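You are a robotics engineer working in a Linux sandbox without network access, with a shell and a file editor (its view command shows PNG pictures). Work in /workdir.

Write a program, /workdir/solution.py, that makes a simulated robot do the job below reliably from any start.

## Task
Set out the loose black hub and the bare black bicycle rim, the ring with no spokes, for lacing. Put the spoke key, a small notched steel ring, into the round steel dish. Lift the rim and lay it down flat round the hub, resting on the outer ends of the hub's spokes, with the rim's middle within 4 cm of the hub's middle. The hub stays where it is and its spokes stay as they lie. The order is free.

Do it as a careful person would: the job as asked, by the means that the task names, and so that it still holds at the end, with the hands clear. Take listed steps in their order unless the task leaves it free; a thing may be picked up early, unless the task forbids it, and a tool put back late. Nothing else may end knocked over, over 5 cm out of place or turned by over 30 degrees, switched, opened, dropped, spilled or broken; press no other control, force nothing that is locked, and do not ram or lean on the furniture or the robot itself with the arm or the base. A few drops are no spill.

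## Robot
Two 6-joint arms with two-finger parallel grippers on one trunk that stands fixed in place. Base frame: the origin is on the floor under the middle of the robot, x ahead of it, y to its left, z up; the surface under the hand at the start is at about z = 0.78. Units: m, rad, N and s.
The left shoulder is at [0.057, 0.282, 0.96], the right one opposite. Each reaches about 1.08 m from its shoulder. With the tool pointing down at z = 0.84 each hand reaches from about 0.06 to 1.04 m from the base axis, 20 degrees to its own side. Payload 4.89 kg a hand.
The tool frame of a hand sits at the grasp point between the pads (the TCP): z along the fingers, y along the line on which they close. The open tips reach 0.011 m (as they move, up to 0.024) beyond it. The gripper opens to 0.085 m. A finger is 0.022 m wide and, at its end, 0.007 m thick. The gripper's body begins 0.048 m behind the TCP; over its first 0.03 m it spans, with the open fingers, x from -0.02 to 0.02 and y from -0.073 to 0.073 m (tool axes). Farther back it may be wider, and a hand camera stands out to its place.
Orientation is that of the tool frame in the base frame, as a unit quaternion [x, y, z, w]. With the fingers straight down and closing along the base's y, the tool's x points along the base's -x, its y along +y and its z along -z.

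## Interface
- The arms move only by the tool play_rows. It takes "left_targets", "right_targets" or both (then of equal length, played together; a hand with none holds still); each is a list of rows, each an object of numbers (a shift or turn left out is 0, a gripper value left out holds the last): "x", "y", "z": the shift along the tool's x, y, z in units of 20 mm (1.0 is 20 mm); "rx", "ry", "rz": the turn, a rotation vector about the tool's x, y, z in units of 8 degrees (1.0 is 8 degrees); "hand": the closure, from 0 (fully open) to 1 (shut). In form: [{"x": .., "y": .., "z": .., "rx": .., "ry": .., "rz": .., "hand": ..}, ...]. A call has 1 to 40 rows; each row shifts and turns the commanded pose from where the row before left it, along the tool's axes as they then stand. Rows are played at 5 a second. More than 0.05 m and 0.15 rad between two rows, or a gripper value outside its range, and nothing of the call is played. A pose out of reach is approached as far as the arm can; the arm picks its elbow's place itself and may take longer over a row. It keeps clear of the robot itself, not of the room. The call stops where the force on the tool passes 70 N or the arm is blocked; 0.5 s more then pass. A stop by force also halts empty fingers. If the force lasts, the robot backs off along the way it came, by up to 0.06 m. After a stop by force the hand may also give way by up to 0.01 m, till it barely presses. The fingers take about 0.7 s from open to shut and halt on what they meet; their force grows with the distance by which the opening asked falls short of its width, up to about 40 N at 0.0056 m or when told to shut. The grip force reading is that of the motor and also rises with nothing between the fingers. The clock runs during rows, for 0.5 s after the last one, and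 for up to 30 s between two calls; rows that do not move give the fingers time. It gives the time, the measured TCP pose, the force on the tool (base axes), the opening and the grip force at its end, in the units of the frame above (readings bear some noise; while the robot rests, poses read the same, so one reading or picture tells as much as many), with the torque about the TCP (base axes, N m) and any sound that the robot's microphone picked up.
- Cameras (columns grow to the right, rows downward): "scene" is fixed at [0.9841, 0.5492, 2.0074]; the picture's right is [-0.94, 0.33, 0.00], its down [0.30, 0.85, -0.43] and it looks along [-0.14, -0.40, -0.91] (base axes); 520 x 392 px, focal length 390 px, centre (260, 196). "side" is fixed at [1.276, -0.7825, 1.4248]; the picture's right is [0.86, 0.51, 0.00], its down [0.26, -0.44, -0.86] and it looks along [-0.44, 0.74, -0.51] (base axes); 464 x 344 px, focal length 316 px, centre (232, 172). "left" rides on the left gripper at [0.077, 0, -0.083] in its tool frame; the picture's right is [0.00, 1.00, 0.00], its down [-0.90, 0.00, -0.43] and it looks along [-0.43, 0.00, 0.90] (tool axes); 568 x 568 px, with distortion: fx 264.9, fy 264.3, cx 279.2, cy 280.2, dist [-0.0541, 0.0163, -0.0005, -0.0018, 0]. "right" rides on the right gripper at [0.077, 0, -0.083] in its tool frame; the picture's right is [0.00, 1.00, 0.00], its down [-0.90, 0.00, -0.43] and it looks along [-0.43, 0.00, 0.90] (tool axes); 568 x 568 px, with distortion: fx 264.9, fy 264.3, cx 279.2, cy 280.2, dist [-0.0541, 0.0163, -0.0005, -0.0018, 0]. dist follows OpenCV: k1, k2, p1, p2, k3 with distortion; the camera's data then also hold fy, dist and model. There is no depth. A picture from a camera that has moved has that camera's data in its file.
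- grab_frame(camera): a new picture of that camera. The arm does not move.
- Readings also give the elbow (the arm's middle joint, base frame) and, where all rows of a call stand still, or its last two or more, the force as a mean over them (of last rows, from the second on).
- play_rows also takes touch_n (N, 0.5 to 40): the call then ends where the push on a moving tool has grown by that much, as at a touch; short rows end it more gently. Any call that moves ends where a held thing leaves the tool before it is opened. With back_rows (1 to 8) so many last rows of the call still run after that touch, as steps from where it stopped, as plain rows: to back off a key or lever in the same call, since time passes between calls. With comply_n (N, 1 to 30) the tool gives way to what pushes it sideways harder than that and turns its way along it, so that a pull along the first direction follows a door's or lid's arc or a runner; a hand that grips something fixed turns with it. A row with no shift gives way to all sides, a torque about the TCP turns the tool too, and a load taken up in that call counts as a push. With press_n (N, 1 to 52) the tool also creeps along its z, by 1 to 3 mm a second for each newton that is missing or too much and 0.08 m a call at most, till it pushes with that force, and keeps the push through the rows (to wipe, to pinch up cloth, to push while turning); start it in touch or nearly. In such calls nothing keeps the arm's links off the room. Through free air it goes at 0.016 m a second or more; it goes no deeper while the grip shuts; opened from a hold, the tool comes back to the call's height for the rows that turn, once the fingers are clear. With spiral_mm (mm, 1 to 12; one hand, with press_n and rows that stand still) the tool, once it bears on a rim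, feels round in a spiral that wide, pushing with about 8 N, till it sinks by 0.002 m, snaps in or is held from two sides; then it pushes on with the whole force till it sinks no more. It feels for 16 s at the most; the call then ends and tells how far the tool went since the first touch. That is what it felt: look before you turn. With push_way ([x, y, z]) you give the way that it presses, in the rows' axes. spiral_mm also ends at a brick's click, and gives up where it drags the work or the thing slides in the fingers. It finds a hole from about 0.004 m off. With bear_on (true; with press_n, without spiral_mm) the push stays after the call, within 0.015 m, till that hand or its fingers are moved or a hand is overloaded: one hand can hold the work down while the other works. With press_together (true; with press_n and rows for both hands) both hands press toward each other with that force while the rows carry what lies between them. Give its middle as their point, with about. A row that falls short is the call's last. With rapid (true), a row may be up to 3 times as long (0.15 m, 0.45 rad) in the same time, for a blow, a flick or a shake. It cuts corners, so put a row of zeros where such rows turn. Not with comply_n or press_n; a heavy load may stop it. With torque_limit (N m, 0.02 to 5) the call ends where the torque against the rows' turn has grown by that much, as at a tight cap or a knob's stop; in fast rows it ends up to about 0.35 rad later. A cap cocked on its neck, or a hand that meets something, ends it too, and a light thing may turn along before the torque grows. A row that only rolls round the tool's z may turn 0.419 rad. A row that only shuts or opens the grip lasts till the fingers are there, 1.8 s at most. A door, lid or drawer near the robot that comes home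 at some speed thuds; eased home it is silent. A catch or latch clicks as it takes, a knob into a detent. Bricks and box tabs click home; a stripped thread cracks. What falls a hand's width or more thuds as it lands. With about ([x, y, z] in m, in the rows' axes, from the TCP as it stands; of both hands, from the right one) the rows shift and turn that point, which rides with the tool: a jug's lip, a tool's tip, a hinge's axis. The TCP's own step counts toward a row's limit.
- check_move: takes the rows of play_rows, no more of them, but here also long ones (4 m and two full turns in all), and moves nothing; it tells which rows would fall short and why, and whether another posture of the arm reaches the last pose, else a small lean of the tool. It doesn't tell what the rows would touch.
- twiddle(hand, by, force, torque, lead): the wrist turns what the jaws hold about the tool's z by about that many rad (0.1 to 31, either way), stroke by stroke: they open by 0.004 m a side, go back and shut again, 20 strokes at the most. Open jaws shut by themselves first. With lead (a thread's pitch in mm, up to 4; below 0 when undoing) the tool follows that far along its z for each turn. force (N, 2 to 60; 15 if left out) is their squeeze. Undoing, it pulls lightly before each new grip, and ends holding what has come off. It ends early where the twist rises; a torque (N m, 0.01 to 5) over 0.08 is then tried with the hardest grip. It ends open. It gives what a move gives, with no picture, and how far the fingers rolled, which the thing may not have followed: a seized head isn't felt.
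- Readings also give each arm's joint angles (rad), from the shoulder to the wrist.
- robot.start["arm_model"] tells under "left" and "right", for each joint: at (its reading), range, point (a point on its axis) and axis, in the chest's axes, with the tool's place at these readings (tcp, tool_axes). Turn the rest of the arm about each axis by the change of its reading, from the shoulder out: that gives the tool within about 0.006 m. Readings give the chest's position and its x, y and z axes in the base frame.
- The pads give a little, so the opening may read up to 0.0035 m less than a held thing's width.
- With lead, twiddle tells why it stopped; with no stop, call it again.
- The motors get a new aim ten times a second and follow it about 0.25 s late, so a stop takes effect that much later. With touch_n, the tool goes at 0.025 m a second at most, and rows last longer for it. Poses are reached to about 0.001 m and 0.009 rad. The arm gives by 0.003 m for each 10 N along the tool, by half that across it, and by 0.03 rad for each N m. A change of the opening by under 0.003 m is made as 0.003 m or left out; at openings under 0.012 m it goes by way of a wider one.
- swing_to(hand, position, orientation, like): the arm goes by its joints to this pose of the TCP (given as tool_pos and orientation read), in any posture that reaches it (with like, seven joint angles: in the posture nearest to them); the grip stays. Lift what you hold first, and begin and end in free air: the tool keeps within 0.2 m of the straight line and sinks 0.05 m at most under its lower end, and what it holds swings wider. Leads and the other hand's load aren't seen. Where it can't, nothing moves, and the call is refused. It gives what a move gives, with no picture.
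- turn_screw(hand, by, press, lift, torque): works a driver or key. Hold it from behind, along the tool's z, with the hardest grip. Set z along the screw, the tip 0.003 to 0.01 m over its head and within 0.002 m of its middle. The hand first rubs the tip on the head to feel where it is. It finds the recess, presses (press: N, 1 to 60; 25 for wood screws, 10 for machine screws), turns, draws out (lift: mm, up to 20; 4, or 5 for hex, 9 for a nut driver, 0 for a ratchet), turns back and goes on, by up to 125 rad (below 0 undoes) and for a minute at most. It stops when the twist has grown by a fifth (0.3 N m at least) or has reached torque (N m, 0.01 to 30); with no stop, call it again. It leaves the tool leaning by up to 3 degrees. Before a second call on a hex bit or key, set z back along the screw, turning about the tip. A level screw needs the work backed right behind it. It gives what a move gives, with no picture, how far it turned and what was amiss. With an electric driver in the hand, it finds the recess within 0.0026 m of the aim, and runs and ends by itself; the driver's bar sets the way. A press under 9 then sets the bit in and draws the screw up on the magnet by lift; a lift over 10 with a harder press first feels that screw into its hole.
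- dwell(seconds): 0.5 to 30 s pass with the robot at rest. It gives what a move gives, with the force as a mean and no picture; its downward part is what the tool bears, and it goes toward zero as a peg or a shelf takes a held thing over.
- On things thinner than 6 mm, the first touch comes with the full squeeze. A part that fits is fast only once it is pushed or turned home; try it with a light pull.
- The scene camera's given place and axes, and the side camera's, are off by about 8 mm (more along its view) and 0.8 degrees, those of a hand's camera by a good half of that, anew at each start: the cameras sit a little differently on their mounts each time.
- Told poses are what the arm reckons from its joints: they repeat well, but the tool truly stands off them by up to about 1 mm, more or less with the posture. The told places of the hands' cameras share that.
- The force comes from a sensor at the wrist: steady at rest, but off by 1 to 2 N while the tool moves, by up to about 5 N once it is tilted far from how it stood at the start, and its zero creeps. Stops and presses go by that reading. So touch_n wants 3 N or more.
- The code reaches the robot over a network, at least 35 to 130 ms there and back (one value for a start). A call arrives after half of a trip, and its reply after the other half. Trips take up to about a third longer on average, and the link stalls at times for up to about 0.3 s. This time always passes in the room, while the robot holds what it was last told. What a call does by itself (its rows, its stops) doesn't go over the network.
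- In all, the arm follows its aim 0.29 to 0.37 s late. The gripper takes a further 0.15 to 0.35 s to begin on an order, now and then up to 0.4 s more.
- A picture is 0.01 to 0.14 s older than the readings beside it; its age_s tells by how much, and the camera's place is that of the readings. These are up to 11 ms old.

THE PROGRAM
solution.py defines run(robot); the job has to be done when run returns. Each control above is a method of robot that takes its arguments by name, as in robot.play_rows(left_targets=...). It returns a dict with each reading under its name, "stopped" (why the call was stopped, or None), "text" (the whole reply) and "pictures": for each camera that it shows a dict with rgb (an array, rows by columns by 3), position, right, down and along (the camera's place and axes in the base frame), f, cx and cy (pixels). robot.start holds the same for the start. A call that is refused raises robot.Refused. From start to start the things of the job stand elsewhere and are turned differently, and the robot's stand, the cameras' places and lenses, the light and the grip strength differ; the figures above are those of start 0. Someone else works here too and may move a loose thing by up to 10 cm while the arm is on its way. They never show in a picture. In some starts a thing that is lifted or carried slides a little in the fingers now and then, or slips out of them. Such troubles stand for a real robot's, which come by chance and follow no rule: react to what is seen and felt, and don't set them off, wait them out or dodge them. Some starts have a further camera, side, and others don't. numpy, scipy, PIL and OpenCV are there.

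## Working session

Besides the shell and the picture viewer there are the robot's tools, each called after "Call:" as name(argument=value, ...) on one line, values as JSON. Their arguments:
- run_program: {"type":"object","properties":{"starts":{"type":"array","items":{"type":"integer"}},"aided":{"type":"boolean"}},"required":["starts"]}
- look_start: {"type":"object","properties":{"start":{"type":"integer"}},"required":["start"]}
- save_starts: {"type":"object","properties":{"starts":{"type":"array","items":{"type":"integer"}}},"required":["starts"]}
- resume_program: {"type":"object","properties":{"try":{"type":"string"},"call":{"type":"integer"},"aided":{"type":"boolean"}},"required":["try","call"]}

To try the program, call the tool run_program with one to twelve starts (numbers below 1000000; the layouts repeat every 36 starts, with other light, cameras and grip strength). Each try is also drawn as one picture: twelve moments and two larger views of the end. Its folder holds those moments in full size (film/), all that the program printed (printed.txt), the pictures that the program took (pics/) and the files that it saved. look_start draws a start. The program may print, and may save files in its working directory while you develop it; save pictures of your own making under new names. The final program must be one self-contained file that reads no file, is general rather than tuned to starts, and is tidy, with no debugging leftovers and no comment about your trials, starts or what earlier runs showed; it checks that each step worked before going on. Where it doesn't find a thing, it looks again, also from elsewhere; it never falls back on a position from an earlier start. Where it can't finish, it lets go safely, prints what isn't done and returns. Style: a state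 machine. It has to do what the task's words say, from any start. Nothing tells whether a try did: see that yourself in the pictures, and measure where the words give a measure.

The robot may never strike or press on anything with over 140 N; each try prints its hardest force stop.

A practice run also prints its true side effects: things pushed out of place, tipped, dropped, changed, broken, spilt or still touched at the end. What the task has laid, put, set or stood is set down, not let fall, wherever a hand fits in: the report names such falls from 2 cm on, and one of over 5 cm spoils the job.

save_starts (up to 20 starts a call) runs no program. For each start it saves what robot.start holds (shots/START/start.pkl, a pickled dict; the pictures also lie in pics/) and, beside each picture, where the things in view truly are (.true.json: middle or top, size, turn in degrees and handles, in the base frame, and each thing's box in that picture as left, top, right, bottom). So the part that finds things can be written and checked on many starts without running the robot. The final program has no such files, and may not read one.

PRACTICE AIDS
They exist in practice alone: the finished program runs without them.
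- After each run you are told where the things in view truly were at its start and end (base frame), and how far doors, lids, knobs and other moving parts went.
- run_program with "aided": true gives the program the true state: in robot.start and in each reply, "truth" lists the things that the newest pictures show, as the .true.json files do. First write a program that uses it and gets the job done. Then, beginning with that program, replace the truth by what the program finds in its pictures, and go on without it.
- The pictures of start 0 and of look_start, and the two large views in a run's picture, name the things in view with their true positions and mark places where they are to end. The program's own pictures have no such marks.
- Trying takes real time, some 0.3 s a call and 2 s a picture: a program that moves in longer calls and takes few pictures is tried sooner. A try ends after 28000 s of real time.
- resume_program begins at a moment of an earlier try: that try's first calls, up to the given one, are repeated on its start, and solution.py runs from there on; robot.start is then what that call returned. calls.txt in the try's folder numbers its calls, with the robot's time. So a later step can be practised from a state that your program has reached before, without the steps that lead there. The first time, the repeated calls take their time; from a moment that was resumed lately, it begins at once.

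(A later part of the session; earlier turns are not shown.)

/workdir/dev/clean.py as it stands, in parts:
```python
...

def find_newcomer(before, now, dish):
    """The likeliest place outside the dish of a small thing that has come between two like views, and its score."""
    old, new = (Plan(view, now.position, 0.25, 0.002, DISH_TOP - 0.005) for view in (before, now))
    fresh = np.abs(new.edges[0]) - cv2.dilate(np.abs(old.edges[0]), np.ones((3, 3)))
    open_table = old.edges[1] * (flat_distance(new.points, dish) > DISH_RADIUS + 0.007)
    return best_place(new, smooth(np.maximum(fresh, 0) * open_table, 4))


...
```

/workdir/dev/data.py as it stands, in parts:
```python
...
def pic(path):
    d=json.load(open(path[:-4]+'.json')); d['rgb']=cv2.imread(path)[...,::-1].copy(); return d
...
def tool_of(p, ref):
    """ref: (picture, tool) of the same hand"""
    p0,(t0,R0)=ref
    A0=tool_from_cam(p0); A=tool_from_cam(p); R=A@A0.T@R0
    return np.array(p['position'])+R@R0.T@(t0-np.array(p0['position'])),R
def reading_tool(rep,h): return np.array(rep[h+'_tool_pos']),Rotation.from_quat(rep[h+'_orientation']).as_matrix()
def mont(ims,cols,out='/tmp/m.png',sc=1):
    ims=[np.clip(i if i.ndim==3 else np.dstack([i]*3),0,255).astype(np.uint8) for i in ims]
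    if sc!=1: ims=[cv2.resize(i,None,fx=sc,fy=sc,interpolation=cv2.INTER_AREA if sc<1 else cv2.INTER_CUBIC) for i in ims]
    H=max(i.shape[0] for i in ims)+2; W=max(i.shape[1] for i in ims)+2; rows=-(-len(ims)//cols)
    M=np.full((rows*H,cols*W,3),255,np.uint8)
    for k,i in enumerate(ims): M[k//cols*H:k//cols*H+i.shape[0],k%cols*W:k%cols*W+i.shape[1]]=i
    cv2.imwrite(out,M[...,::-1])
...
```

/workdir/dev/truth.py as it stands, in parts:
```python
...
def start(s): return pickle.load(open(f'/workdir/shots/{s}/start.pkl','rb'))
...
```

```bash
cd /workdir && cat src/plan.py src/motion.py && cat dev/build.py dev/data.py dev/exp3.py dev/wrap.py /tmp/edit.py
```

```text
# Planning the grips

def long_marks(plan, key):
    """The cells round the key that show spokes and other long outlines."""
    ground = np.log(cv2.medianBlur(plan.rgb.max(2).astype(np.uint8), 11) + 12.0)
    marks = (np.abs(plan.light - ground) > 0.12) & plan.seen & (flat_distance(plan.points, key) > KEY_RADIUS + 0.004)
    _, labels, sizes, _ = cv2.connectedComponentsWithStats(marks.astype(np.uint8))
    return marks & (np.hypot(sizes[:, 2], sizes[:, 3]) * plan.cell > 0.025)[labels]


def spoke_over(plan, marks, key, hub):
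    """The end and the direction of the outermost spoke that passes over the key, or None."""
    out = (key - hub)[:2]
    steps = np.arange(-0.12, 0.12, 0.002)
    spokes = []
    for angle in np.arctan2(out[1], out[0]) + np.radians(np.arange(-30, 30, 0.5)):
        along, across = np.array([np.cos(angle), np.sin(angle)]), np.array([-np.sin(angle), np.cos(angle)])
        reach = out @ along + steps
        shaft = steps[(reach > 0.08) & (reach < SPOKE_LENGTH - 0.015) & (np.abs(steps) > KEY_RADIUS + 0.004)]
        for offset in np.arange(-KEY_RADIUS - 0.001, KEY_RADIUS + 0.0015, 0.001):
            line = offset * across + np.outer(shaft, along)
            seen = plan.under(plan.seen, line)
            if abs(out @ across + offset) < 0.05 and seen.sum() > 20 and plan.under(marks, line)[seen].mean() > 0.85:
                spokes.append((key[:2] + offset * across + (SPOKE_LENGTH - out @ along) * along, along))
    return min(spokes, key=lambda spoke: spoke[0][0], default=None)


def plan_key_grip(view, key, dish, hub):
    """Where to pinch the key, the hand's yaw, its shifts into the open, and the spoke that it leaves, if any."""
    plan = Plan(view, key, 0.14, 0.001, key[2])
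    marks = long_marks(plan, key)
    lines, lip = smooth(marks, 1.5), 3 * smooth(flat_distance(plan.points, dish) < DISH_RADIUS + 0.002, 1.5)
    x, y = stencil(0.055, plan.cell)
    overhead = total(lines + lip, np.hypot(x, y) < 0.036)
    slides = [np.zeros(2)] + [length * np.array([np.cos(way), np.sin(way)])
                              for length in (0.03, 0.05, 0.09) for way in np.radians(range(0, 360, 20))]
    spoke = None if hub is None else spoke_over(plan, marks, key, hub)
    if spoke is not None:
        end, along = spoke
        over_end = end - key[:2]
        half_chord = np.sqrt(max(KEY_RADIUS ** 2 - (over_end @ [along[1], -along[0]]) ** 2, 0))
        past_end = along * (over_end @ along + half_chord + KEY_RADIUS)
        slides = [past_end] + (slides if flat_distance(key, hub) < SPOKE_LENGTH - 0.08 else [])

    options = []
    for yaw in np.radians(range(-90, 91, 10)):
        ahead = np.array([np.cos(yaw), np.sin(yaw)])
        across = np.abs(y * ahead[0] - x * ahead[1])
        beside = (np.abs(x * ahead[0] + y * ahead[1]) < 0.013) & (across > KEY_RADIUS)
        opened, shut = (total(lines, beside & (across < half + 0.01)) + total(lip, beside & (across < half + 0.026))
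                        for half in (KEY_OPENING / 2, KEY_RADIUS))
        for offset, slide in itertools.product((0 * ahead, 0.006 * ahead, -0.006 * ahead), slides):
            in_the_way = plan.under(opened, offset) + plan.under(shut, np.linspace(offset, offset + slide, 15)).mean()
            effort = 100 * norm(slide) + 3000 * norm(offset) + 4 * abs(yaw)
            cost = 2 * in_the_way + 0.3 * plan.under(overhead, slide) + effort
            options.append((cost, key + np.r_[offset, 0], yaw, slide))
    _, place, yaw, slide = min(options, key=lambda option: option[0])
    way = [np.r_[0, 0, 0.002], np.r_[slide, 0.002]]
    if spoke is None or slide is not past_end:
        return place, yaw, way, None
    # The spoke springs when it comes off the key, so the key steadies its end before it is carried away.
    way += [np.r_[slide, 0.012], np.r_[over_end, 0.012]] + [np.r_[over_end, 0.0]] * 4 + [np.r_[over_end, 0.012]]
    return place, yaw, way, spoke


def clears_dish(pose, dish):
    """Whether the fingers, their links and the camera stay clear of the dish at this pose."""
    half = RIM_OPENING / 2
    corners = np.r_[box((-0.011, 0.011), (-half - 0.008, half + 0.008), (0.022, 0.005, -0.014)),
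                    box((-0.02, 0.02), (-half - 0.024, half + 0.024), [-0.025]),
                    box((-0.02, 0.02), (-0.073, 0.073), [-0.05]),
                    box((0.06, 0.095), (-0.025, 0.025), [-0.065])]
    points = pose[0] + corners @ pose[1].T
    return not np.any((points[:, 2] < DISH_TOP + 0.008) & (flat_distance(points, dish) < DISH_RADIUS + 0.008))


def plan_rim_grip(arm, side, widest, rim, hub, dish):
    """The most upright grip on this side that lies as far round the rim as the arm reaches, or None."""
    options = []
    for bearing, lean, pitch in itertools.product(np.arange(30, widest + 1, 2.5), (0, 10, 20, 30), (0, 10, 20)):
        over_spokes = flat_distance(rim.points(np.radians(side * bearing)), hub) < SPOKE_LENGTH + 0.05
        pose = rim.grip(*np.radians([side * bearing, lean, pitch]), 0.008 if over_spokes else 0.003)
        if dish is None or clears_dish(pose, dish):
            options.append((bearing - 0.2 * lean - 0.4 * pitch, pose))
    if not options:
        return None
    reached = np.all([arm.reaches([(position + offset, axes) for _, (position, axes) in options])
                      for offset in (0, UP * RIM_LIFT / 2, RIM_HOVER)], 0)
    return max(itertools.compress(options, reached), key=lambda option: option[0], default=(0, None))[1]
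# Moving

class Arm:
    """The kinematics of one arm, to tell which poses it reaches with its elbow still bent."""

    def __init__(self, start, hand):
        model = start['arm_model'][hand]
        chest, axes = np.array(start['chest position']), np.array(start['chest axes'])
        joints = [i for i, (low, high) in enumerate(model['range']) if high > low]
        self.home = np.array(model['at'])[joints]
        self.limits = np.array(model['range'])[joints].T + [[0.24], [-0.1]]
        self.points = chest + np.array(model['point'])[joints] @ axes
        self.axes = np.array(model['axis'])[joints] @ axes
        self.tool = chest + np.array(model['tcp']) @ axes, (np.array(model['tool_axes']) @ axes).T

    def reaches(self, poses):
        """For each pose, whether damped inverse kinematics arrives at it."""
        positions, orientations = (np.array(part) for part in zip(*poses))
        angles = np.tile(self.home, (len(poses), 1))
        for _ in range(30):
            rotation, shift = np.tile(np.eye(3), (len(poses), 1, 1)), np.zeros((len(poses), 3))
            points, axes = [], []
            for point, axis, angle in zip(self.points, self.axes, (angles - self.home).T):
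                points.append(rotation @ point + shift)
                axes.append(rotation @ axis)
                rotation = rotation @ turn(np.outer(angle, axis))
                shift = points[-1] - rotation @ point
            tcp = rotation @ self.tool[0] + shift
            twist = Rotation.from_matrix(orientations @ np.linalg.inv(rotation @ self.tool[1])).as_rotvec()
            error = np.c_[positions - tcp, 0.3 * twist]
            jacobian = np.stack([np.c_[np.cross(a, tcp - p), 0.3 * a] for p, a in zip(points, axes)], 2)
            back = jacobian.swapaxes(1, 2)
            step = (back @ np.linalg.solve(jacobian @ back + 1e-4 * np.eye(6), error[..., None]))[..., 0]
            angles = np.clip(angles + step / np.maximum(1, np.abs(step).max(1, keepdims=True) / 0.4), *self.limits)
        return norm(error, axis=1) < 0.001


class Hands:
    """Moves the hands along straight lines and keeps their last readings."""

    def __init__(self, robot):
        self.robot = robot
        self.reading = robot.start
        self.aim = {hand: self.tool(hand) for hand in HANDS}

    def tool(self, hand):
        return (np.array(self.reading[hand + '_tool_pos']),
                Rotation.from_quat(self.reading[hand + '_orientation']).as_matrix())

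    def opening(self, hand):
        return self.reading[hand + '_opening']

    def holds(self, hand, widths):
        return widths[0] < self.opening(hand) < widths[1] and self.reading[hand + '_grasp_force'] > 8

    def play(self, rows, **options):
        self.reading = self.robot.play_rows(**{hand + '_targets': part for hand, part in rows.items()}, **options)
        return not self.reading['stopped']

    def grip(self, hands, opening):
        """Bring the fingers to this opening; at 0 they stop on what they hold."""
        for _ in range(3):
            self.play({hand: [{'hand': 1 - opening / FULL_OPENING}, {}] for hand in hands})
            hands = [hand for hand in hands if abs(self.opening(hand) - opening) > 0.004
                     and not (opening == 0 and self.holds(hand, (0, FULL_OPENING)))]
            if not hands:
                return

    def move(self, *legs, step=0.045, opening=None, loaded=False, **options):
        """Go through the legs, each a pose for every hand that moves; tell whether nothing stopped it.

        Loaded hands give way a little, so their rows are reckoned from the last aim and not from the readings.
        """
        rows = {hand: [] for hand in legs[0]}
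        if not loaded:
            self.aim.update({hand: self.tool(hand) for hand in rows})
        for leg in legs:
            shifts = {hand: np.asarray(leg[hand][0]) - self.aim[hand][0] for hand in rows}
            turns = {hand: Rotation.from_matrix(self.aim[hand][1].T @ leg[hand][1]).as_rotvec() for hand in rows}
            count = 1 + int(max(max(norm(shifts[hand]) / step, norm(turns[hand]) / 0.14) for hand in rows))
            for hand in rows:
                for i in range(count):
                    axes = self.aim[hand][1] @ turn(turns[hand] * i / count)
                    values = np.r_[shifts[hand] @ axes / 0.02, np.degrees(turns[hand]) / 8] / count
                    rows[hand].append(dict(zip(('x', 'y', 'z', 'rx', 'ry', 'rz'), values.tolist())))
                self.aim[hand] = np.asarray(leg[hand][0]), leg[hand][1]
        if opening is not None:
            for part in rows.values():
                part[0]['hand'] = 1 - opening / FULL_OPENING
        for first in range(0, len(next(iter(rows.values()))), 40):
            if not self.play({hand: part[first:first + 40] for hand, part in rows.items()}, **options):
                self.aim.update({hand: self.tool(hand) for hand in rows})
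                return False
        return True

    def shift(self, hands, offset, loaded=False, **options):
        poses = {hand: self.aim[hand] if loaded else self.tool(hand) for hand in hands}
        return self.move({hand: (position + offset, axes) for hand, (position, axes) in poses.items()},
                         loaded=loaded, **options)

    def set_down(self, hands, lowest, touch_n):
        """Lower the hands together until one of them feels the ground or reaches its lowest height."""
        room = min(self.tool(hand)[0][2] - lowest[hand] for hand in hands)
        return not self.shift(hands, -UP * max(room, 0), loaded=True, step=0.003, touch_n=touch_n)

    def at(self, poses, tolerance):
        return all(norm(self.tool(hand)[0] - position) < tolerance
                   and Rotation.from_matrix(self.tool(hand)[1].T @ axes).magnitude() < 0.06
                   for hand, (position, axes) in poses.items())
import sys
parts=[open('/workdir/src/%s.py'%n).read().strip('\n') for n in ('view','find','plan','motion','job')]
s='\n\n\n'.join(parts)+'\n'
open('/workdir/dev/clean.py','w').write(s)
if len(sys.argv)>1: s+=open('/workdir/dev/%s.py'%sys.argv[1]).read()
open('/workdir/solution.py','w').write(s)
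compile(s,'solution.py','exec'); print(len(s.splitlines()),'lines')
import json,glob,pickle,os,sys
import numpy as np, cv2
from scipy.spatial.transform import Rotation
np.set_printoptions(precision=4, suppress=True, linewidth=170)
def pic(path):
    d=json.load(open(path[:-4]+'.json')); d['rgb']=cv2.imread(path)[...,::-1].copy(); return d
def tool_from_cam(p):
    A=np.array([p['right'],p['down'],p['along']]).T
    return A
def tool_of(p, ref):
    """ref: (picture, tool) of the same hand"""
    p0,(t0,R0)=ref
    A0=tool_from_cam(p0); A=tool_from_cam(p); R=A@A0.T@R0
    return np.array(p['position'])+R@R0.T@(t0-np.array(p0['position'])),R
def reading_tool(rep,h): return np.array(rep[h+'_tool_pos']),Rotation.from_quat(rep[h+'_orientation']).as_matrix()
def mont(ims,cols,out='/tmp/m.png',sc=1):
    ims=[np.clip(i if i.ndim==3 else np.dstack([i]*3),0,255).astype(np.uint8) for i in ims]
    if sc!=1: ims=[cv2.resize(i,None,fx=sc,fy=sc,interpolation=cv2.INTER_AREA if sc<1 else cv2.INTER_CUBIC) for i in ims]
    H=max(i.shape[0] for i in ims)+2; W=max(i.shape[1] for i in ims)+2; rows=-(-len(ims)//cols)
    M=np.full((rows*H,cols*W,3),255,np.uint8)
    for k,i in enumerate(ims): M[k//cols*H:k//cols*H+i.shape[0],k%cols*W:k%cols*W+i.shape[1]]=i
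    cv2.imwrite(out,M[...,::-1])
def load_views(run, ns):
    """list of (tag, hand, View, truth dict); calibrated with the c* views"""
    F=pickle.load(open(run+'/frames.pkl','rb')); out=[]; M={}
    mk=lambda f,m: ns['View'](f[2],reading_tool(f[4],f[1]),f[4][f[1]+'_opening'],m)
    for h in ('left','right'):
        m=ns['calibrate']([mk(f,np.zeros(6)) for f in F if f[1]==h and f[0] in('c0','c1','c2','c3','survey')][:4]); M[h]=m
    T={}
    for f in F:
        now={t['name']:t for t in f[3]}
        T=dict(T,**now)
        if f[1] in M: out.append((f[0],f[1],mk(f,M[f[1]] if M[f[1]] is not None else np.zeros(6)),dict(T),set(now)))
    return out,M
def run_views(run, ns):
    F=pickle.load(open(run+'/frames.pkl','rb')); out=[]; T={}
    for st,cam,p,truth,rep,m in F:
        T=dict(T,**{t['name']:t for t in truth})
        p=dict(p,rgb=cv2.imdecode(p['rgb'],1))
        out.append((st,cam,ns['View'](p,reading_tool(rep,cam),rep[cam+'_opening'],m),dict(T),truth))
    return out


def run(robot):
    np.set_printoptions(precision=3, suppress=True)
    H=Hands(robot)
    def show(tag):
        f=robot.grab_frame(camera='right')
        sp=sorted([x for x in f['truth'] if x['name']=='spoke' and x['centre'][1]<.29],key=lambda x:x['centre'][0])
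        k=[x for x in f['truth'] if 'key' in x['name']]
        print(tag,H.reading['time_s'],H.tool('right')[0],H.reading['right_opening'],[(x['centre'],x['now']) for x in sp[:2]],k and k[0]['centre'])
        return sp and (np.array(sp[0]['pivot']),2*np.array(sp[0]['centre'])-sp[0]['pivot'])
    show('slip')
    end,along=np.array([.510,.037]),np.array([-.35,-.937])
    out=np.array([along[1],-along[0]])
    spot=end-.035*along
    ax=H.tool('right')[1]
    half=np.abs(np.r_[out,0]@ax)@(.011,.007,0)
    low=TABLE+.024+.003
    P=lambda o,z:{'right':(at_height(spot+out*o,low+z),ax)}
    H.move({'right':(at_height(H.tool('right')[0],low+.02),ax)},P(.06+half,.02),P(.06+half,0),P(half-.003,0),P(half-.003,.01),P(0,.01),P(0,0),P(0,0),P(0,0),P(0,0),P(0,.02),step=.015)
    show('pressed')
    H.shift(['right'],UP*.1,step=.02)
    show('after')
    H.reading=robot.dwell(seconds=25)
    show('end')


# ---- practice logging only ----
import pickle as _pk, sys as _sys, traceback as _tb
_run = run
def run(robot):
    log = open('log.txt', 'w'); frames = []; T = {}
    np.set_printoptions(precision=3, suppress=True, linewidth=200)
    def say(*a): print(*a, file=log, flush=True)
    job = Job(robot); H = job.hands; cur = ['']; t = lambda: H.reading['time_s']
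    def note(f):
        for x in f.get('truth', []) or []:
            n = x['name']
            if n in ('spoke key', 'bicycle rim', 'spoked rear hub', 'steel parts dish'):
                c = np.array(x['centre'])
                if n in T and norm(T[n] - c) > 0.0035: say('      TRUE', n, T[n], '->', c, 'tilt', x.get('tilt'))
                T[n] = c
    note(robot.start)
    look = job.look
    grab = robot.grab_frame
    class R:
        Refused = robot.Refused; start = robot.start
        def grab_frame(s, camera):
            f = grab(camera=camera); note(f)
            frames.append((cur[0], camera, dict(f['pictures'][camera], rgb=cv2.imencode('.png', np.asarray(f['pictures'][camera]['rgb']))[1]), [x for x in f.get('truth', []) or [] if 'leaf' not in x['name']], dict(H.reading, truth=None, pictures=None, arm_model=None), job.mounts[camera]))
            return f
        def play_rows(s, **k):
            r = robot.play_rows(**k); note(r)
            if r['stopped'] or cur[0] in ('carry_rim', 'carry_key'):
                say('    play', r['time_s'], (r['stopped'] or '')[:62], *[(h[0], r[h + '_tool_pos'], r[h + '_ft_force'], r[h + '_opening'], r[h + '_grasp_force']) for h in HANDS if h + '_targets' in k])
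            return r
    job.robot = H.robot = R()
    g = globals() if 'find_key' in globals() else None
    G = Job.run.__globals__
    def spy(name, fmt):
        f = G[name]
        def w(*a, **k):
            out = f(*a, **k); say('    ', name, '#%d' % (len(frames) - 1), fmt(out)); return out
        G[name] = w
    for n in ('find_key', 'find_dish', 'find_hub', 'find_rim'): spy(n, lambda o: '%s %.2f' % (o[0][:2], o[1]))
    spy('plan_key_grip', lambda o: '%s yaw %.0f slide %s dab %s' % (o[0], np.degrees(o[1]), o[2][1], o[2][4:5]))
    spy('plan_rim_grip', lambda o: o and 'bearing %.0f z %s' % (np.degrees(np.arctan2(abs(o[0][1]-job.rim.middle[1]), job.rim.middle[0]-o[0][0])), o[1][:, 2]))
    spy('calibrate', lambda o: o if o is None else (np.degrees(o[:3]), o[3:] * 1e3))
    fitted = Rim.fitted
    def fw(s, views, spread):
        r, q = fitted(s, views, spread); say('     fitted', len(views), r.middle, np.degrees(r.tilt).round(1), 'q %.2f' % q); return r, q
    Rim.fitted = fw
    def state(name):
        f = getattr(Job, name)
        def w(s):
            cur[0] = name; say(name, t()); return f(s)
        setattr(Job, name, w)
    for n in dir(Job):
        if n.split('_')[0] in ('calibrate', 'seek', 'take', 'carry', 'lay', 'release', 'judge', 'finish', 'check'): state(n)
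    try: job.run()
    except Exception: say(_tb.format_exc()); raise
    finally:
        say('END', t(), job.key_done, job.rim_done, T); _pk.dump(frames, open('frames.pkl', 'wb'))
def edit(name, *pairs):
    p='/workdir/src/%s.py'%name; s=open(p).read()
    for a,b in pairs:
        assert s.count(a)==1,(name,a,s.count(a)); s=s.replace(a,b)
    open(p,'w').write(s)

edit('view',
('import collections\n','''"""Set out a hub and a rim for lacing: the spoke key goes into the dish, the rim flat round the hub.

Everything is found with the hand cameras, which are first calibrated on the marks of the table. The right hand
moves the key, both hands together the rim. After every release the thing is looked at, and taken again if need be.
"""
import collections
'''),
('\nTABLE = 0.78\n','\n# Heights and sizes of the things, in m. The rim\'s section is given by corners (outwards, upwards).\nTABLE = 0.78\n'),
('\nKEY_OPENING, KEY_WIDTHS','\n# Openings of the gripper, and the widths between which it holds the thing.\nKEY_OPENING, KEY_WIDTHS'),
('RIM_LIFT = 0.1\n','''
# How far round the rim a hand may grip, in degrees from its near side; the left has to keep off the spare wheel.
WIDEST_BEARINGS = {'left': 75, 'right': 105}
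RIM_LIFT = 0.1
'''),
('\nPARKED = ','\n# Where the hands wait, the poses (x, y, z, yaw) for calibrating, and the spots from which a search looks round.\nPARKED = '),
('''def turn(vector):
    return''','''# Geometry and pictures

def turn(vector):
    return'''),
('''    def free_pixels(self, tool, opening):
''','''    def free_pixels(self, tool, opening):
        """1 where the picture shows the room, 0 where the gripper hides it."""
'''),
('''            parts.append(box((-0.011, 0.011), (side * (half - 0.001), side * (half + 0.009)), (tip - 0.04, tip + 0.001)))
            parts.append(np.r_[box((-0.02, 0.016), (side * half, side * (half + 0.024)), [tip - 0.036]),
                               box((-0.02, 0.02), (side * 0.008, side * 0.075), [-0.068])])
''','''            finger = box((-0.011, 0.011), (side * (half - 0.001), side * (half + 0.009)), (tip - 0.04, tip + 0.001))
            link = np.r_[box((-0.02, 0.016), (side * half, side * (half + 0.024)), [tip - 0.036]),
                         box((-0.02, 0.02), (side * 0.008, side * 0.075), [-0.068])]
            parts += [finger, link]
'''),
('''        jacobian = np.array([errors((values + step) * spread) / scale - now for step in 0.01 * np.eye(len(spread))]) / 0.01
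''','''        nearby = np.array([errors((values + step) * spread) / scale for step in 0.01 * np.eye(len(spread))])
        jacobian = (nearby - now) / 0.01
'''),
('''def box(xs, ys, zs):
    return np.array(list(itertools.product(xs, ys, zs)))
''','''def box(xs, ys, zs):
    return np.array(list(itertools.product(xs, ys, zs)))


def facing_down(yaw=0.0, lean=0.0):
    """Tool axes with the fingers down, the camera towards the robot; lean points them ahead."""
    return turn(UP * yaw) @ turn([0, -lean, 0]) @ np.diag([-1.0, 1.0, -1.0])


def flat_distance(a, b):
    return norm((np.asarray(a) - b)[..., :2], axis=-1)


def at_height(point, z):
    return np.array([point[0], point[1], z])
'''))

edit('find',
('''def stencil(half, cell):
''','''# Finding the things

def stencil(half, cell):
    """The x and y of the cells of a square round the origin."""
'''),
('''def total(image, kernel):
''','''def total(image, kernel):
    """For each cell, the sum of the image round it, weighted by the kernel."""
'''),
('''def roundness(plan, inner, outer, least_seen):
''','''def roundness(plan, inner, outer, least_seen):
    """For each cell, how clearly circles of a radius from inner to outer run round it."""
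'''),
('''    faces = [np.abs((angle + phase) % (np.pi / 4) - np.pi / 8) * radius > 0.0015 for phase in np.radians(range(0, 45, 5))]
''','''    faces = [np.abs((angle + phase) % (np.pi / 4) - np.pi / 8) * radius > 0.0015
             for phase in np.radians(range(0, 45, 5))]
'''),
('''    scores = roundness(lip, DISH_RADIUS - 0.005, DISH_RADIUS + 0.002, least_seen) * roundness(foot, 0.059, 0.067, least_seen)
''','''    scores = (roundness(lip, DISH_RADIUS - 0.005, DISH_RADIUS + 0.002, least_seen)
              * roundness(foot, 0.059, 0.067, least_seen))
'''),
('''    """The likeliest middle of a thin dark ring of the rim's size, and its score."""
    plan = Plan(view, near, within + RIM_RADIUS, 0.005, MAT + RIM_HEIGHT / 2 + 0.005)
    off = np.abs(np.hypot(*stencil(RIM_RADIUS + 0.035, plan.cell)) - RIM_RADIUS)
    return best_place(plan, likeness(plan, [off > 0.011], off < 0.032, 0.4))
''','''    """The likeliest middle of a thin dark ring of the rim's size, lying flat or propped up, and its score."""
    plans = [Plan(view, near, within + RIM_RADIUS, 0.005, MAT + RIM_HEIGHT / 2 + rise) for rise in (0.005, 0.02, 0.035)]
    off = np.abs(np.hypot(*stencil(RIM_RADIUS + 0.035, 0.005)) - RIM_RADIUS)
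    return max((best_place(plan, likeness(plan, [off > 0.011], off < 0.032, 0.4)) for plan in plans),
               key=lambda found: found[1])
'''),
('''        side = np.where(from_inside, *(self.outline(view, bearings, normals, part) for part in (RIM_INSIDE, RIM_OUTSIDE)))
''','''        inside, outside = (self.outline(view, bearings, normals, part) for part in (RIM_INSIDE, RIM_OUTSIDE))
        side = np.where(from_inside, inside, outside)
'''),
('''            steps = [np.maximum(light_at(edge + outward)[0] - light_at(edge - outward)[0], 0) for edge in (whole[i], side[i])]
''','''            steps = [np.maximum(light_at(edge + outward)[0] - light_at(edge - outward)[0], 0)
                     for edge in (whole[i], side[i])]
'''),
('''            change = robust_fit(errors, [within, within, within / 2, 2 * within, 2 * within], np.geomspace(within / 2, 0.001, 5))
''','''            change = robust_fit(errors, within * np.array([1, 1, 0.5, 2, 2]), np.geomspace(within / 2, 0.001, 5))
'''),
('''        axes = turn(np.cross(UP, out) * pitch) @ turn(np.cross(ahead, UP) * lean) @ np.c_[-ahead, np.cross(UP, ahead), -UP]
''','''        upright = np.c_[-ahead, np.cross(UP, ahead), -UP]
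        axes = turn(np.cross(UP, out) * pitch) @ turn(np.cross(ahead, UP) * lean) @ upright
'''))

edit('plan',
('''def facing_down(yaw=0.0, lean=0.0):
    """Tool axes with the fingers down, the camera towards the robot; lean points them ahead."""
    return turn(UP * yaw) @ turn([0, -lean, 0]) @ np.diag([-1.0, 1.0, -1.0])


def flat_distance(a, b):
    return norm((np.asarray(a) - b)[..., :2], axis=-1)


def at_height(point, z):
    return np.array([point[0], point[1], z])


''','''# Planning the grips

'''),
('''            cost = (2 * plan.under(opened, offset) + 2 * plan.under(shut, np.linspace(offset, offset + slide, 15)).mean()
                    + 0.3 * plan.under(overhead, slide) + 100 * norm(slide) + 3000 * norm(offset) + 4 * abs(yaw))
''','''            in_the_way = plan.under(opened, offset) + plan.under(shut, np.linspace(offset, offset + slide, 15)).mean()
            effort = 100 * norm(slide) + 3000 * norm(offset) + 4 * abs(yaw)
            cost = 2 * in_the_way + 0.3 * plan.under(overhead, slide) + effort
'''),
("        # A spoke that drops off the key goes on quivering and wanders off, unless its end is steadied.\n",
 "        # The spoke springs when it comes off the key, so the key steadies its end before it is carried away.\n"))

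edit('motion',
('class Arm:\n','# Moving\n\nclass Arm:\n'),
('''    def reaches(self, poses):
''','''    def reaches(self, poses):
        """For each pose, whether damped inverse kinematics arrives at it."""
'''),
('''(rotation @ self.tool[1]).mT).as_rotvec()''','''np.linalg.inv(rotation @ self.tool[1])).as_rotvec()'''),
('''            step = (jacobian.mT @ np.linalg.solve(jacobian @ jacobian.mT + 1e-4 * np.eye(6), error[..., None]))[..., 0]
''','''            back = jacobian.swapaxes(1, 2)
            step = (back @ np.linalg.solve(jacobian @ back + 1e-4 * np.eye(6), error[..., None]))[..., 0]
'''),
('return np.linalg.norm(error, axis=1) < 0.001','return norm(error, axis=1) < 0.001'),
('''    def grip(self, hands, opening):
''','''    def grip(self, hands, opening):
        """Bring the fingers to this opening; at 0 they stop on what they hold."""
'''))

edit('job',
('class Job:\n','# The job\n\nclass Job:\n'),
("self.widest = {'left': 75, 'right': 105}","self.widest = dict(WIDEST_BEARINGS)"),
('''            self.hands.move({hand: ([x, y + {'left': 0.3, 'right': -0.2}[hand], z], facing_down(yaw)) for hand in HANDS})
''','''            self.hands.move({'left': ([x, y + 0.3, z], facing_down(yaw)), 'right': ([x, y - 0.2, z], facing_down(yaw))})
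'''),
('''    def seek_key(self):
''','''    def seek_key(self):
        """Find the key and tell whether it lies in the dish."""
'''),
('''    def take_key(self):
''','''    def take_key(self):
        """Come down round the key, look that it is still there, feel for the table and pinch just above it."""
'''),
('''    def lay_key(self):
''','''    def lay_key(self):
        """Lower the key into the dish; if the dish has gone, take the key back and seek the dish anew."""
'''),
('''    def seek_rim(self):
''','''    def seek_rim(self):
        """Measure where the hub and the rim lie now."""
'''))
```

```bash
cd /workdir && ls runs/021_start142 runs/021_start142/pics | tr '\n' ' ' && cat runs/021_start142/calls.txt | sed -n '1,140p' | cut -c1-150 && cat runs/021_start142/printed.txt
```

```text
runs/021_start142: calls.txt film film.png pics printed.txt solution.py  runs/021_start142/pics: 000_left.json 000_left.png 000_right.json 000_right.png 000_scene.json 000_scene.png 000_side.json 000_side.png 002_left.json 002_left.png 003_right.json 003_right.png 005_left.json 005_left.png 006_right.json 006_right.png 009_left.json 009_left.png 010_right.json 010_right.png 012_left.json 012_left.png 013_right.json 013_right.png 017_left.json 017_left.png 021_right.json 021_right.png 023_right.json 023_right.png 026_right.json 026_right.png 028_right.json 028_right.png 032_right.json 032_right.png 042_right.json 042_right.png 044_right.json 044_right.png 048_right.json 048_right.png 053_right.json 053_right.png 055_right.json 055_right.png 057_right.json 057_right.png 061_right.json 061_right.png 071_right.json 071_right.png 073_right.json 073_right.png 077_right.json 077_right.png 087_right.json 087_right.png 090_right.json 090_right.png 093_right.json 093_right.png 103_right.json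 103_right.png 105_right.json 105_right.png 108_right.json 108_right.png 110_right.json 110_right.png 112_right.json 112_right.png 115_right.json 115_right.png 117_right.json 117_right.png 120_right.json 120_right.png 122_right.json 122_right.png 124_right.json 124_right.png 127_right.json 127_right.png 129_right.json 129_right.png 131_right.json 131_right.png 133_right.json 133_right.png 136_right.json 136_right.png 138_right.json 138_right.png 142_left.json 142_left.png 144_left.json 144_left.png 146_left.json 146_left.png 147_right.json 147_right.png 164_left.json 164_left.png 166_left.json 166_left.png 170_right.json 170_right.png 172_right.json 172_right.png 174_right.json 174_right.png 176_right.json 176_right.png 179_right.json 179_right.png 181_right.json 181_right.png 183_right.json 183_right.png 185_right.json 185_right.png 188_right.json 188_right.png 190_right.json 190_right.png 192_right.json 192_right.png 194_right.json 194_right.png 196_right.json 196_right.png 199_right.json 199_right.png 1 1.3 s play_rows
2 1.4 s grab_frame
3 1.5 s grab_frame
4 4.0 s play_rows
5 4.0 s grab_frame
6 4.1 s grab_frame
7 6.6 s play_rows
8 6.6 s grab_frame
9 6.7 s grab_frame
10 9.4 s play_rows
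11 9.4 s grab_frame
12 9.5 s grab_frame
13 14.3 s play_rows
14 17.0 s play_rows
15 17.1 s grab_frame
16 20.8 s play_rows
17 23.2 s play_rows
18 23.2 s grab_frame
19 24.2 s play_rows
20 24.3 s grab_frame
21 26.6 s play_rows
22 26.7 s grab_frame
23 28.4 s play_rows
24 28.4 s grab_frame
25 31.4 s play_rows
26 34.1 s play_rows
27 34.1 s grab_frame
28 37.2 s play_rows
29 38.1 s play_rows
30 40.2 s play_rows
31 42.4 s play_rows
32 44.2 s play_rows
33 45.3 s play_rows
34 47.1 s play_rows
35 47.2 s grab_frame
36 49.1 s play_rows
37 49.2 s grab_frame
38 50.7 s play_rows
39 53.4 s play_rows
40 53.4 s grab_frame
41 54.5 s play_rows
42 55.6 s play_rows
43 57.3 s play_rows
44 57.4 s grab_frame
45 59.0 s play_rows
46 59.1 s grab_frame
47 60.6 s play_rows
48 60.7 s grab_frame
49 62.2 s play_rows
50 64.9 s play_rows
51 64.9 s grab_frame
52 68.1 s play_rows
53 69.0 s play_rows
54 70.6 s play_rows
55 75.1 s play_rows
56 77.0 s play_rows
57 78.1 s play_rows
58 79.5 s play_rows
59 79.6 s grab_frame
60 81.5 s play_rows
61 81.6 s grab_frame
62 83.3 s play_rows
63 86.0 s play_rows
64 86.1 s grab_frame
65 89.2 s play_rows
66 90.1 s play_rows
67 92.4 s play_rows
68 94.2 s play_rows
69 96.1 s play_rows
70 97.2 s play_rows
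71 98.7 s play_rows
72 98.8 s grab_frame
73 100.7 s play_rows
74 100.7 s grab_frame
75 102.3 s play_rows
76 105.0 s play_rows
77 105.1 s grab_frame
78 108.1 s play_rows
79 109.0 s play_rows
80 110.7 s play_rows
81 113.2 s play_rows
82 114.9 s play_rows
83 116.0 s play_rows
84 117.5 s play_rows
85 117.5 s grab_frame
86 118.8 s play_rows
87 118.9 s grab_frame
88 121.5 s play_rows
89 121.6 s grab_frame
90 123.2 s play_rows
91 123.3 s grab_frame
92 126.0 s play_rows
93 126.0 s grab_frame
94 128.7 s play_rows
95 128.7 s grab_frame
96 132.5 s play_rows
97 132.5 s grab_frame
98 135.9 s play_rows
99 136.0 s grab_frame
100 139.4 s play_rows
101 139.5 s grab_frame
102 140.8 s play_rows
103 140.8 s grab_frame
104 143.5 s play_rows
105 143.5 s grab_frame
106 145.2 s play_rows
107 145.2 s grab_frame
108 147.9 s play_rows
109 147.9 s grab_frame
110 150.8 s play_rows
111 150.8 s grab_frame
112 153.8 s play_rows
113 153.9 s grab_frame
114 157.0 s play_rows
115 157.0 s grab_frame
116 160.8 s play_rows
117 164.6 s play_rows
118 164.7 s grab_frame
119 167.0 s play_rows
120 167.1 s grab_frame
121 172.6 s play_rows
122 172.6 s grab_frame
123 172.7 s grab_frame
124 178.1 s play_rows
125 179.8 s play_rows
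126 182.4 s play_rows
127 190.1 s play_rows
128 192.2 s play_rows
129 194.7 s play_rows
130 195.8 s play_rows
131 196.9 s play_rows
132 198.1 s play_rows
133 199.8 s play_rows
134 201.7 s play_rows
135 205.1 s play_rows
136 208.2 s play_rows
137 208.3 s grab_frame
138 211.4 s play_rows
139 211.5 s grab_frame
140 214.3 s play_rows
At 42 s: the key slipped out of the fingers.
At 53 s: the key is no longer under the hand.
At 75 s: the key slipped out of the fingers.
At 94 s: the key slipped out of the fingers.
At 113 s: the key slipped out of the fingers.
Not done: the spoke key was not seen in the dish.
```

```bash
cd /workdir && sed -i "s/'finish', 'check')/'finish', 'check', 'draw', 'steady', 'tip')/" dev/wrap.py && python3 - <<'E'
p='/workdir/dev/wrap.py'; s=open(p).read()
if 'find_newcomer' not in s:
    s=s.replace("'find_hub', 'find_rim'): spy","'find_hub', 'find_rim', 'find_newcomer', 'find_standing_key'): spy")
    s=s.replace("cur[0] in ('carry_rim', 'carry_key')","cur[0] in ('carry_rim', 'carry_key', 'draw_key', 'steady_spoke', 'tip_key')")
open(p,'w').write(s)
E
python3 dev/build.py wrap; cat dev/summ.py; cat > /tmp/t1.py <<'E'
import sys; sys.path.insert(0,'/workdir/dev')
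from data import *
ns={}; exec(open('/workdir/dev/clean.py').read(),ns)
R='/workdir/runs/021_start142/pics/'
files=sorted(glob.glob(R+'*_right.png'))
st=pickle.load(open(glob.glob('/workdir/shots/0/start.pkl')[0],'rb'))
ref=(st['pictures']['right'],reading_tool(st,'right'))
def view(f,op=.085,m=np.zeros(6)):
    p=pic(f); return ns['View'](p,tool_of(p,ref),op,m)
m=ns['calibrate']([view(R+'%03d_right.png'%i) for i in (3,6,10,13)])
print(m)
dish=np.array([.389,-.191,.822]); key=np.array([.389,-.097,.80])
ims=[]
for f in files:
    n=int(os.path.basename(f)[:3])
    if n<20 or n>140: continue
    v=view(f,.056 if n>27 else .085,m)
    k,s,fc=ns['find_standing_key'](v,key+[.015,.01,0],dish)
    print(n,v.position,k,'%.2f'%s,fc)
    ims.append(ns['Plan'](v,key,.1,.001,.81).rgb)
mont(ims,8)
E
python3 /tmp/t1.py
```

```text
1042 lines
import sys,glob,re
for f in sorted(glob.glob('/workdir/runs/%s_start*/log.txt'%sys.argv[1])):
    L=open(f).read().splitlines()
    g=lambda k:[l.strip() for l in L if k in l]
    tilt=[int(l.split('tilt')[1]) for l in g('TRUE bicycle')]
    print(f.split('/')[-2],'key x%d rim x%d'%(sum(l.startswith('take_key') for l in L),sum(l.startswith('take_rim') for l in L)),
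      [x.split('] ',1)[1] for x in g('plan_key_grip')][-1:], [x.split('bearing')[-1] for x in g('plan_rim_grip')[:2]],'tilts',tilt[:4],
      'F',re.findall(r', ([\d.]+)\)',g("('l'")[0])[:1] if g("('l'") else '', 'hub',[x[20:] for x in g('TRUE spoked')], 'q',min([float(x.split('q ')[1]) for x in g('fitted')] or [0]))
[ 0.0053  0.0032 -0.0058  0.0038 -0.0007  0.0021]
21 [ 0.4006 -0.1468  1.1572] [ 0.3891 -0.0999  0.81  ] 0.29 [0.1736 0.9848 0.    ]
23 [ 0.4005 -0.1464  1.1575] [ 0.3886 -0.1003  0.81  ] 0.29 [0.1736 0.9848 0.    ]
26 [0.5262 0.0347 1.0767] [ 0.4496 -0.1282  0.81  ] 0.38 [0.6428 0.766  0.    ]
28 [0.5273 0.0338 1.008 ] [ 0.4531 -0.1054  0.81  ] 0.35 [1. 0. 0.]
32 [ 0.4593 -0.0193  0.8958] [ 0.4549 -0.0452  0.81  ] 0.12 [0.9397 0.342  0.    ]
42 [0.5057 0.0354 1.1578] [ 0.3808 -0.1042  0.81  ] 0.34 [0. 1. 0.]
44 [0.5091 0.0065 1.0065] [ 0.4486 -0.1274  0.81  ] 0.42 [0.6428 0.766  0.    ]
48 [0.4324 0.0066 0.8965] [ 0.4166 -0.0448  0.81  ] 0.24 [-0.5    0.866  0.   ]
53 [0.5094 0.0085 1.158 ] [ 0.4373 -0.1167  0.81  ] 0.35 [0.6428 0.766  0.    ]
55 [0.4314 0.0275 1.076 ] [ 0.4297 -0.1103  0.81  ] 0.31 [0.6428 0.766  0.    ]
57 [0.4311 0.027  1.0071] [ 0.39   -0.1041  0.81  ] 0.38 [0. 1. 0.]
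61 [0.3552 0.0281 0.8974] [ 0.3918 -0.066   0.81  ] 0.35 [0.342  0.9397 0.    ]
71 [ 0.42   -0.0911  1.1576] [ 0.4086 -0.047   0.81  ] 0.44 [1. 0. 0.]
73 [ 0.4285 -0.0372  1.0062] [ 0.4139 -0.0457  0.81  ] 0.46 [0.9848 0.1736 0.    ]
77 [ 0.3519 -0.0373  0.896 ] [ 0.4107 -0.0328  0.81  ] 0.51 [0. 1. 0.]
87 [ 0.4192 -0.0753  1.1575] [ 0.4086 -0.0464  0.81  ] 0.44 [1. 0. 0.]
90 [ 0.4292 -0.0389  1.0068] [ 0.4131 -0.0462  0.81  ] 0.44 [0.9848 0.1736 0.    ]
93 [ 0.3517 -0.0382  0.8959] [ 0.4105 -0.0331  0.81  ] 0.50 [0. 1. 0.]
103 [ 0.3981 -0.1533  1.1577] [ 0.3911 -0.1039  0.81  ] 0.46 [0. 1. 0.]
105 [ 0.4015 -0.1456  1.1571] [ 0.3903 -0.1039  0.81  ] 0.45 [0. 1. 0.]
108 [0.4019 0.205  1.1566] [ 0.3634 -0.1061  0.81  ] 0.48 [-0.1736  0.9848  0.    ]
110 [0.271  0.2024 1.1584] [ 0.3643 -0.1064  0.81  ] 0.46 [-0.1736  0.9848  0.    ]
112 [ 0.2712 -0.1461  1.1569] [ 0.3854 -0.1036  0.81  ] 0.48 [0. 1. 0.]
115 [ 0.4023 -0.4469  1.1594] [ 0.3878 -0.102   0.81  ] 0.63 [-0.1736  0.9848  0.    ]
117 [ 0.6196 -0.1454  1.1561] [ 0.344 -0.147  0.81 ] 0.00 [1. 0. 0.]
120 [0.619  0.1419 1.1563] [ 0.344 -0.147  0.81 ] 0.00 [1. 0. 0.]
122 [ 0.4022 -0.1539  1.1575] [ 0.3907 -0.1039  0.81  ] 0.46 [0. 1. 0.]
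124 [ 0.4041 -0.1478  1.1565] [ 0.3912 -0.104   0.81  ] 0.44 [0. 1. 0.]
127 [0.4031 0.2024 1.1562] [ 0.4049 -0.1041  0.81  ] 0.37 [0. 1. 0.]
129 [0.2735 0.2021 1.1575] [ 0.3826 -0.0783  0.81  ] 0.45 [0.766  0.6428 0.    ]
131 [ 0.2726 -0.148   1.1558] [ 0.3865 -0.1039  0.81  ] 0.47 [0. 1. 0.]
133 [ 0.4054 -0.4468  1.1599] [ 0.344 -0.147  0.81 ] 0.00 [1. 0. 0.]
136 [ 0.6234 -0.1472  1.1575] [ 0.4518 -0.1309  0.81  ] 0.41 [0.766  0.6428 0.    ]
138 [0.6233 0.2297 1.1598] [ 0.4496 -0.1283  0.81  ] 0.43 [0.6428 0.766  0.    ]
```

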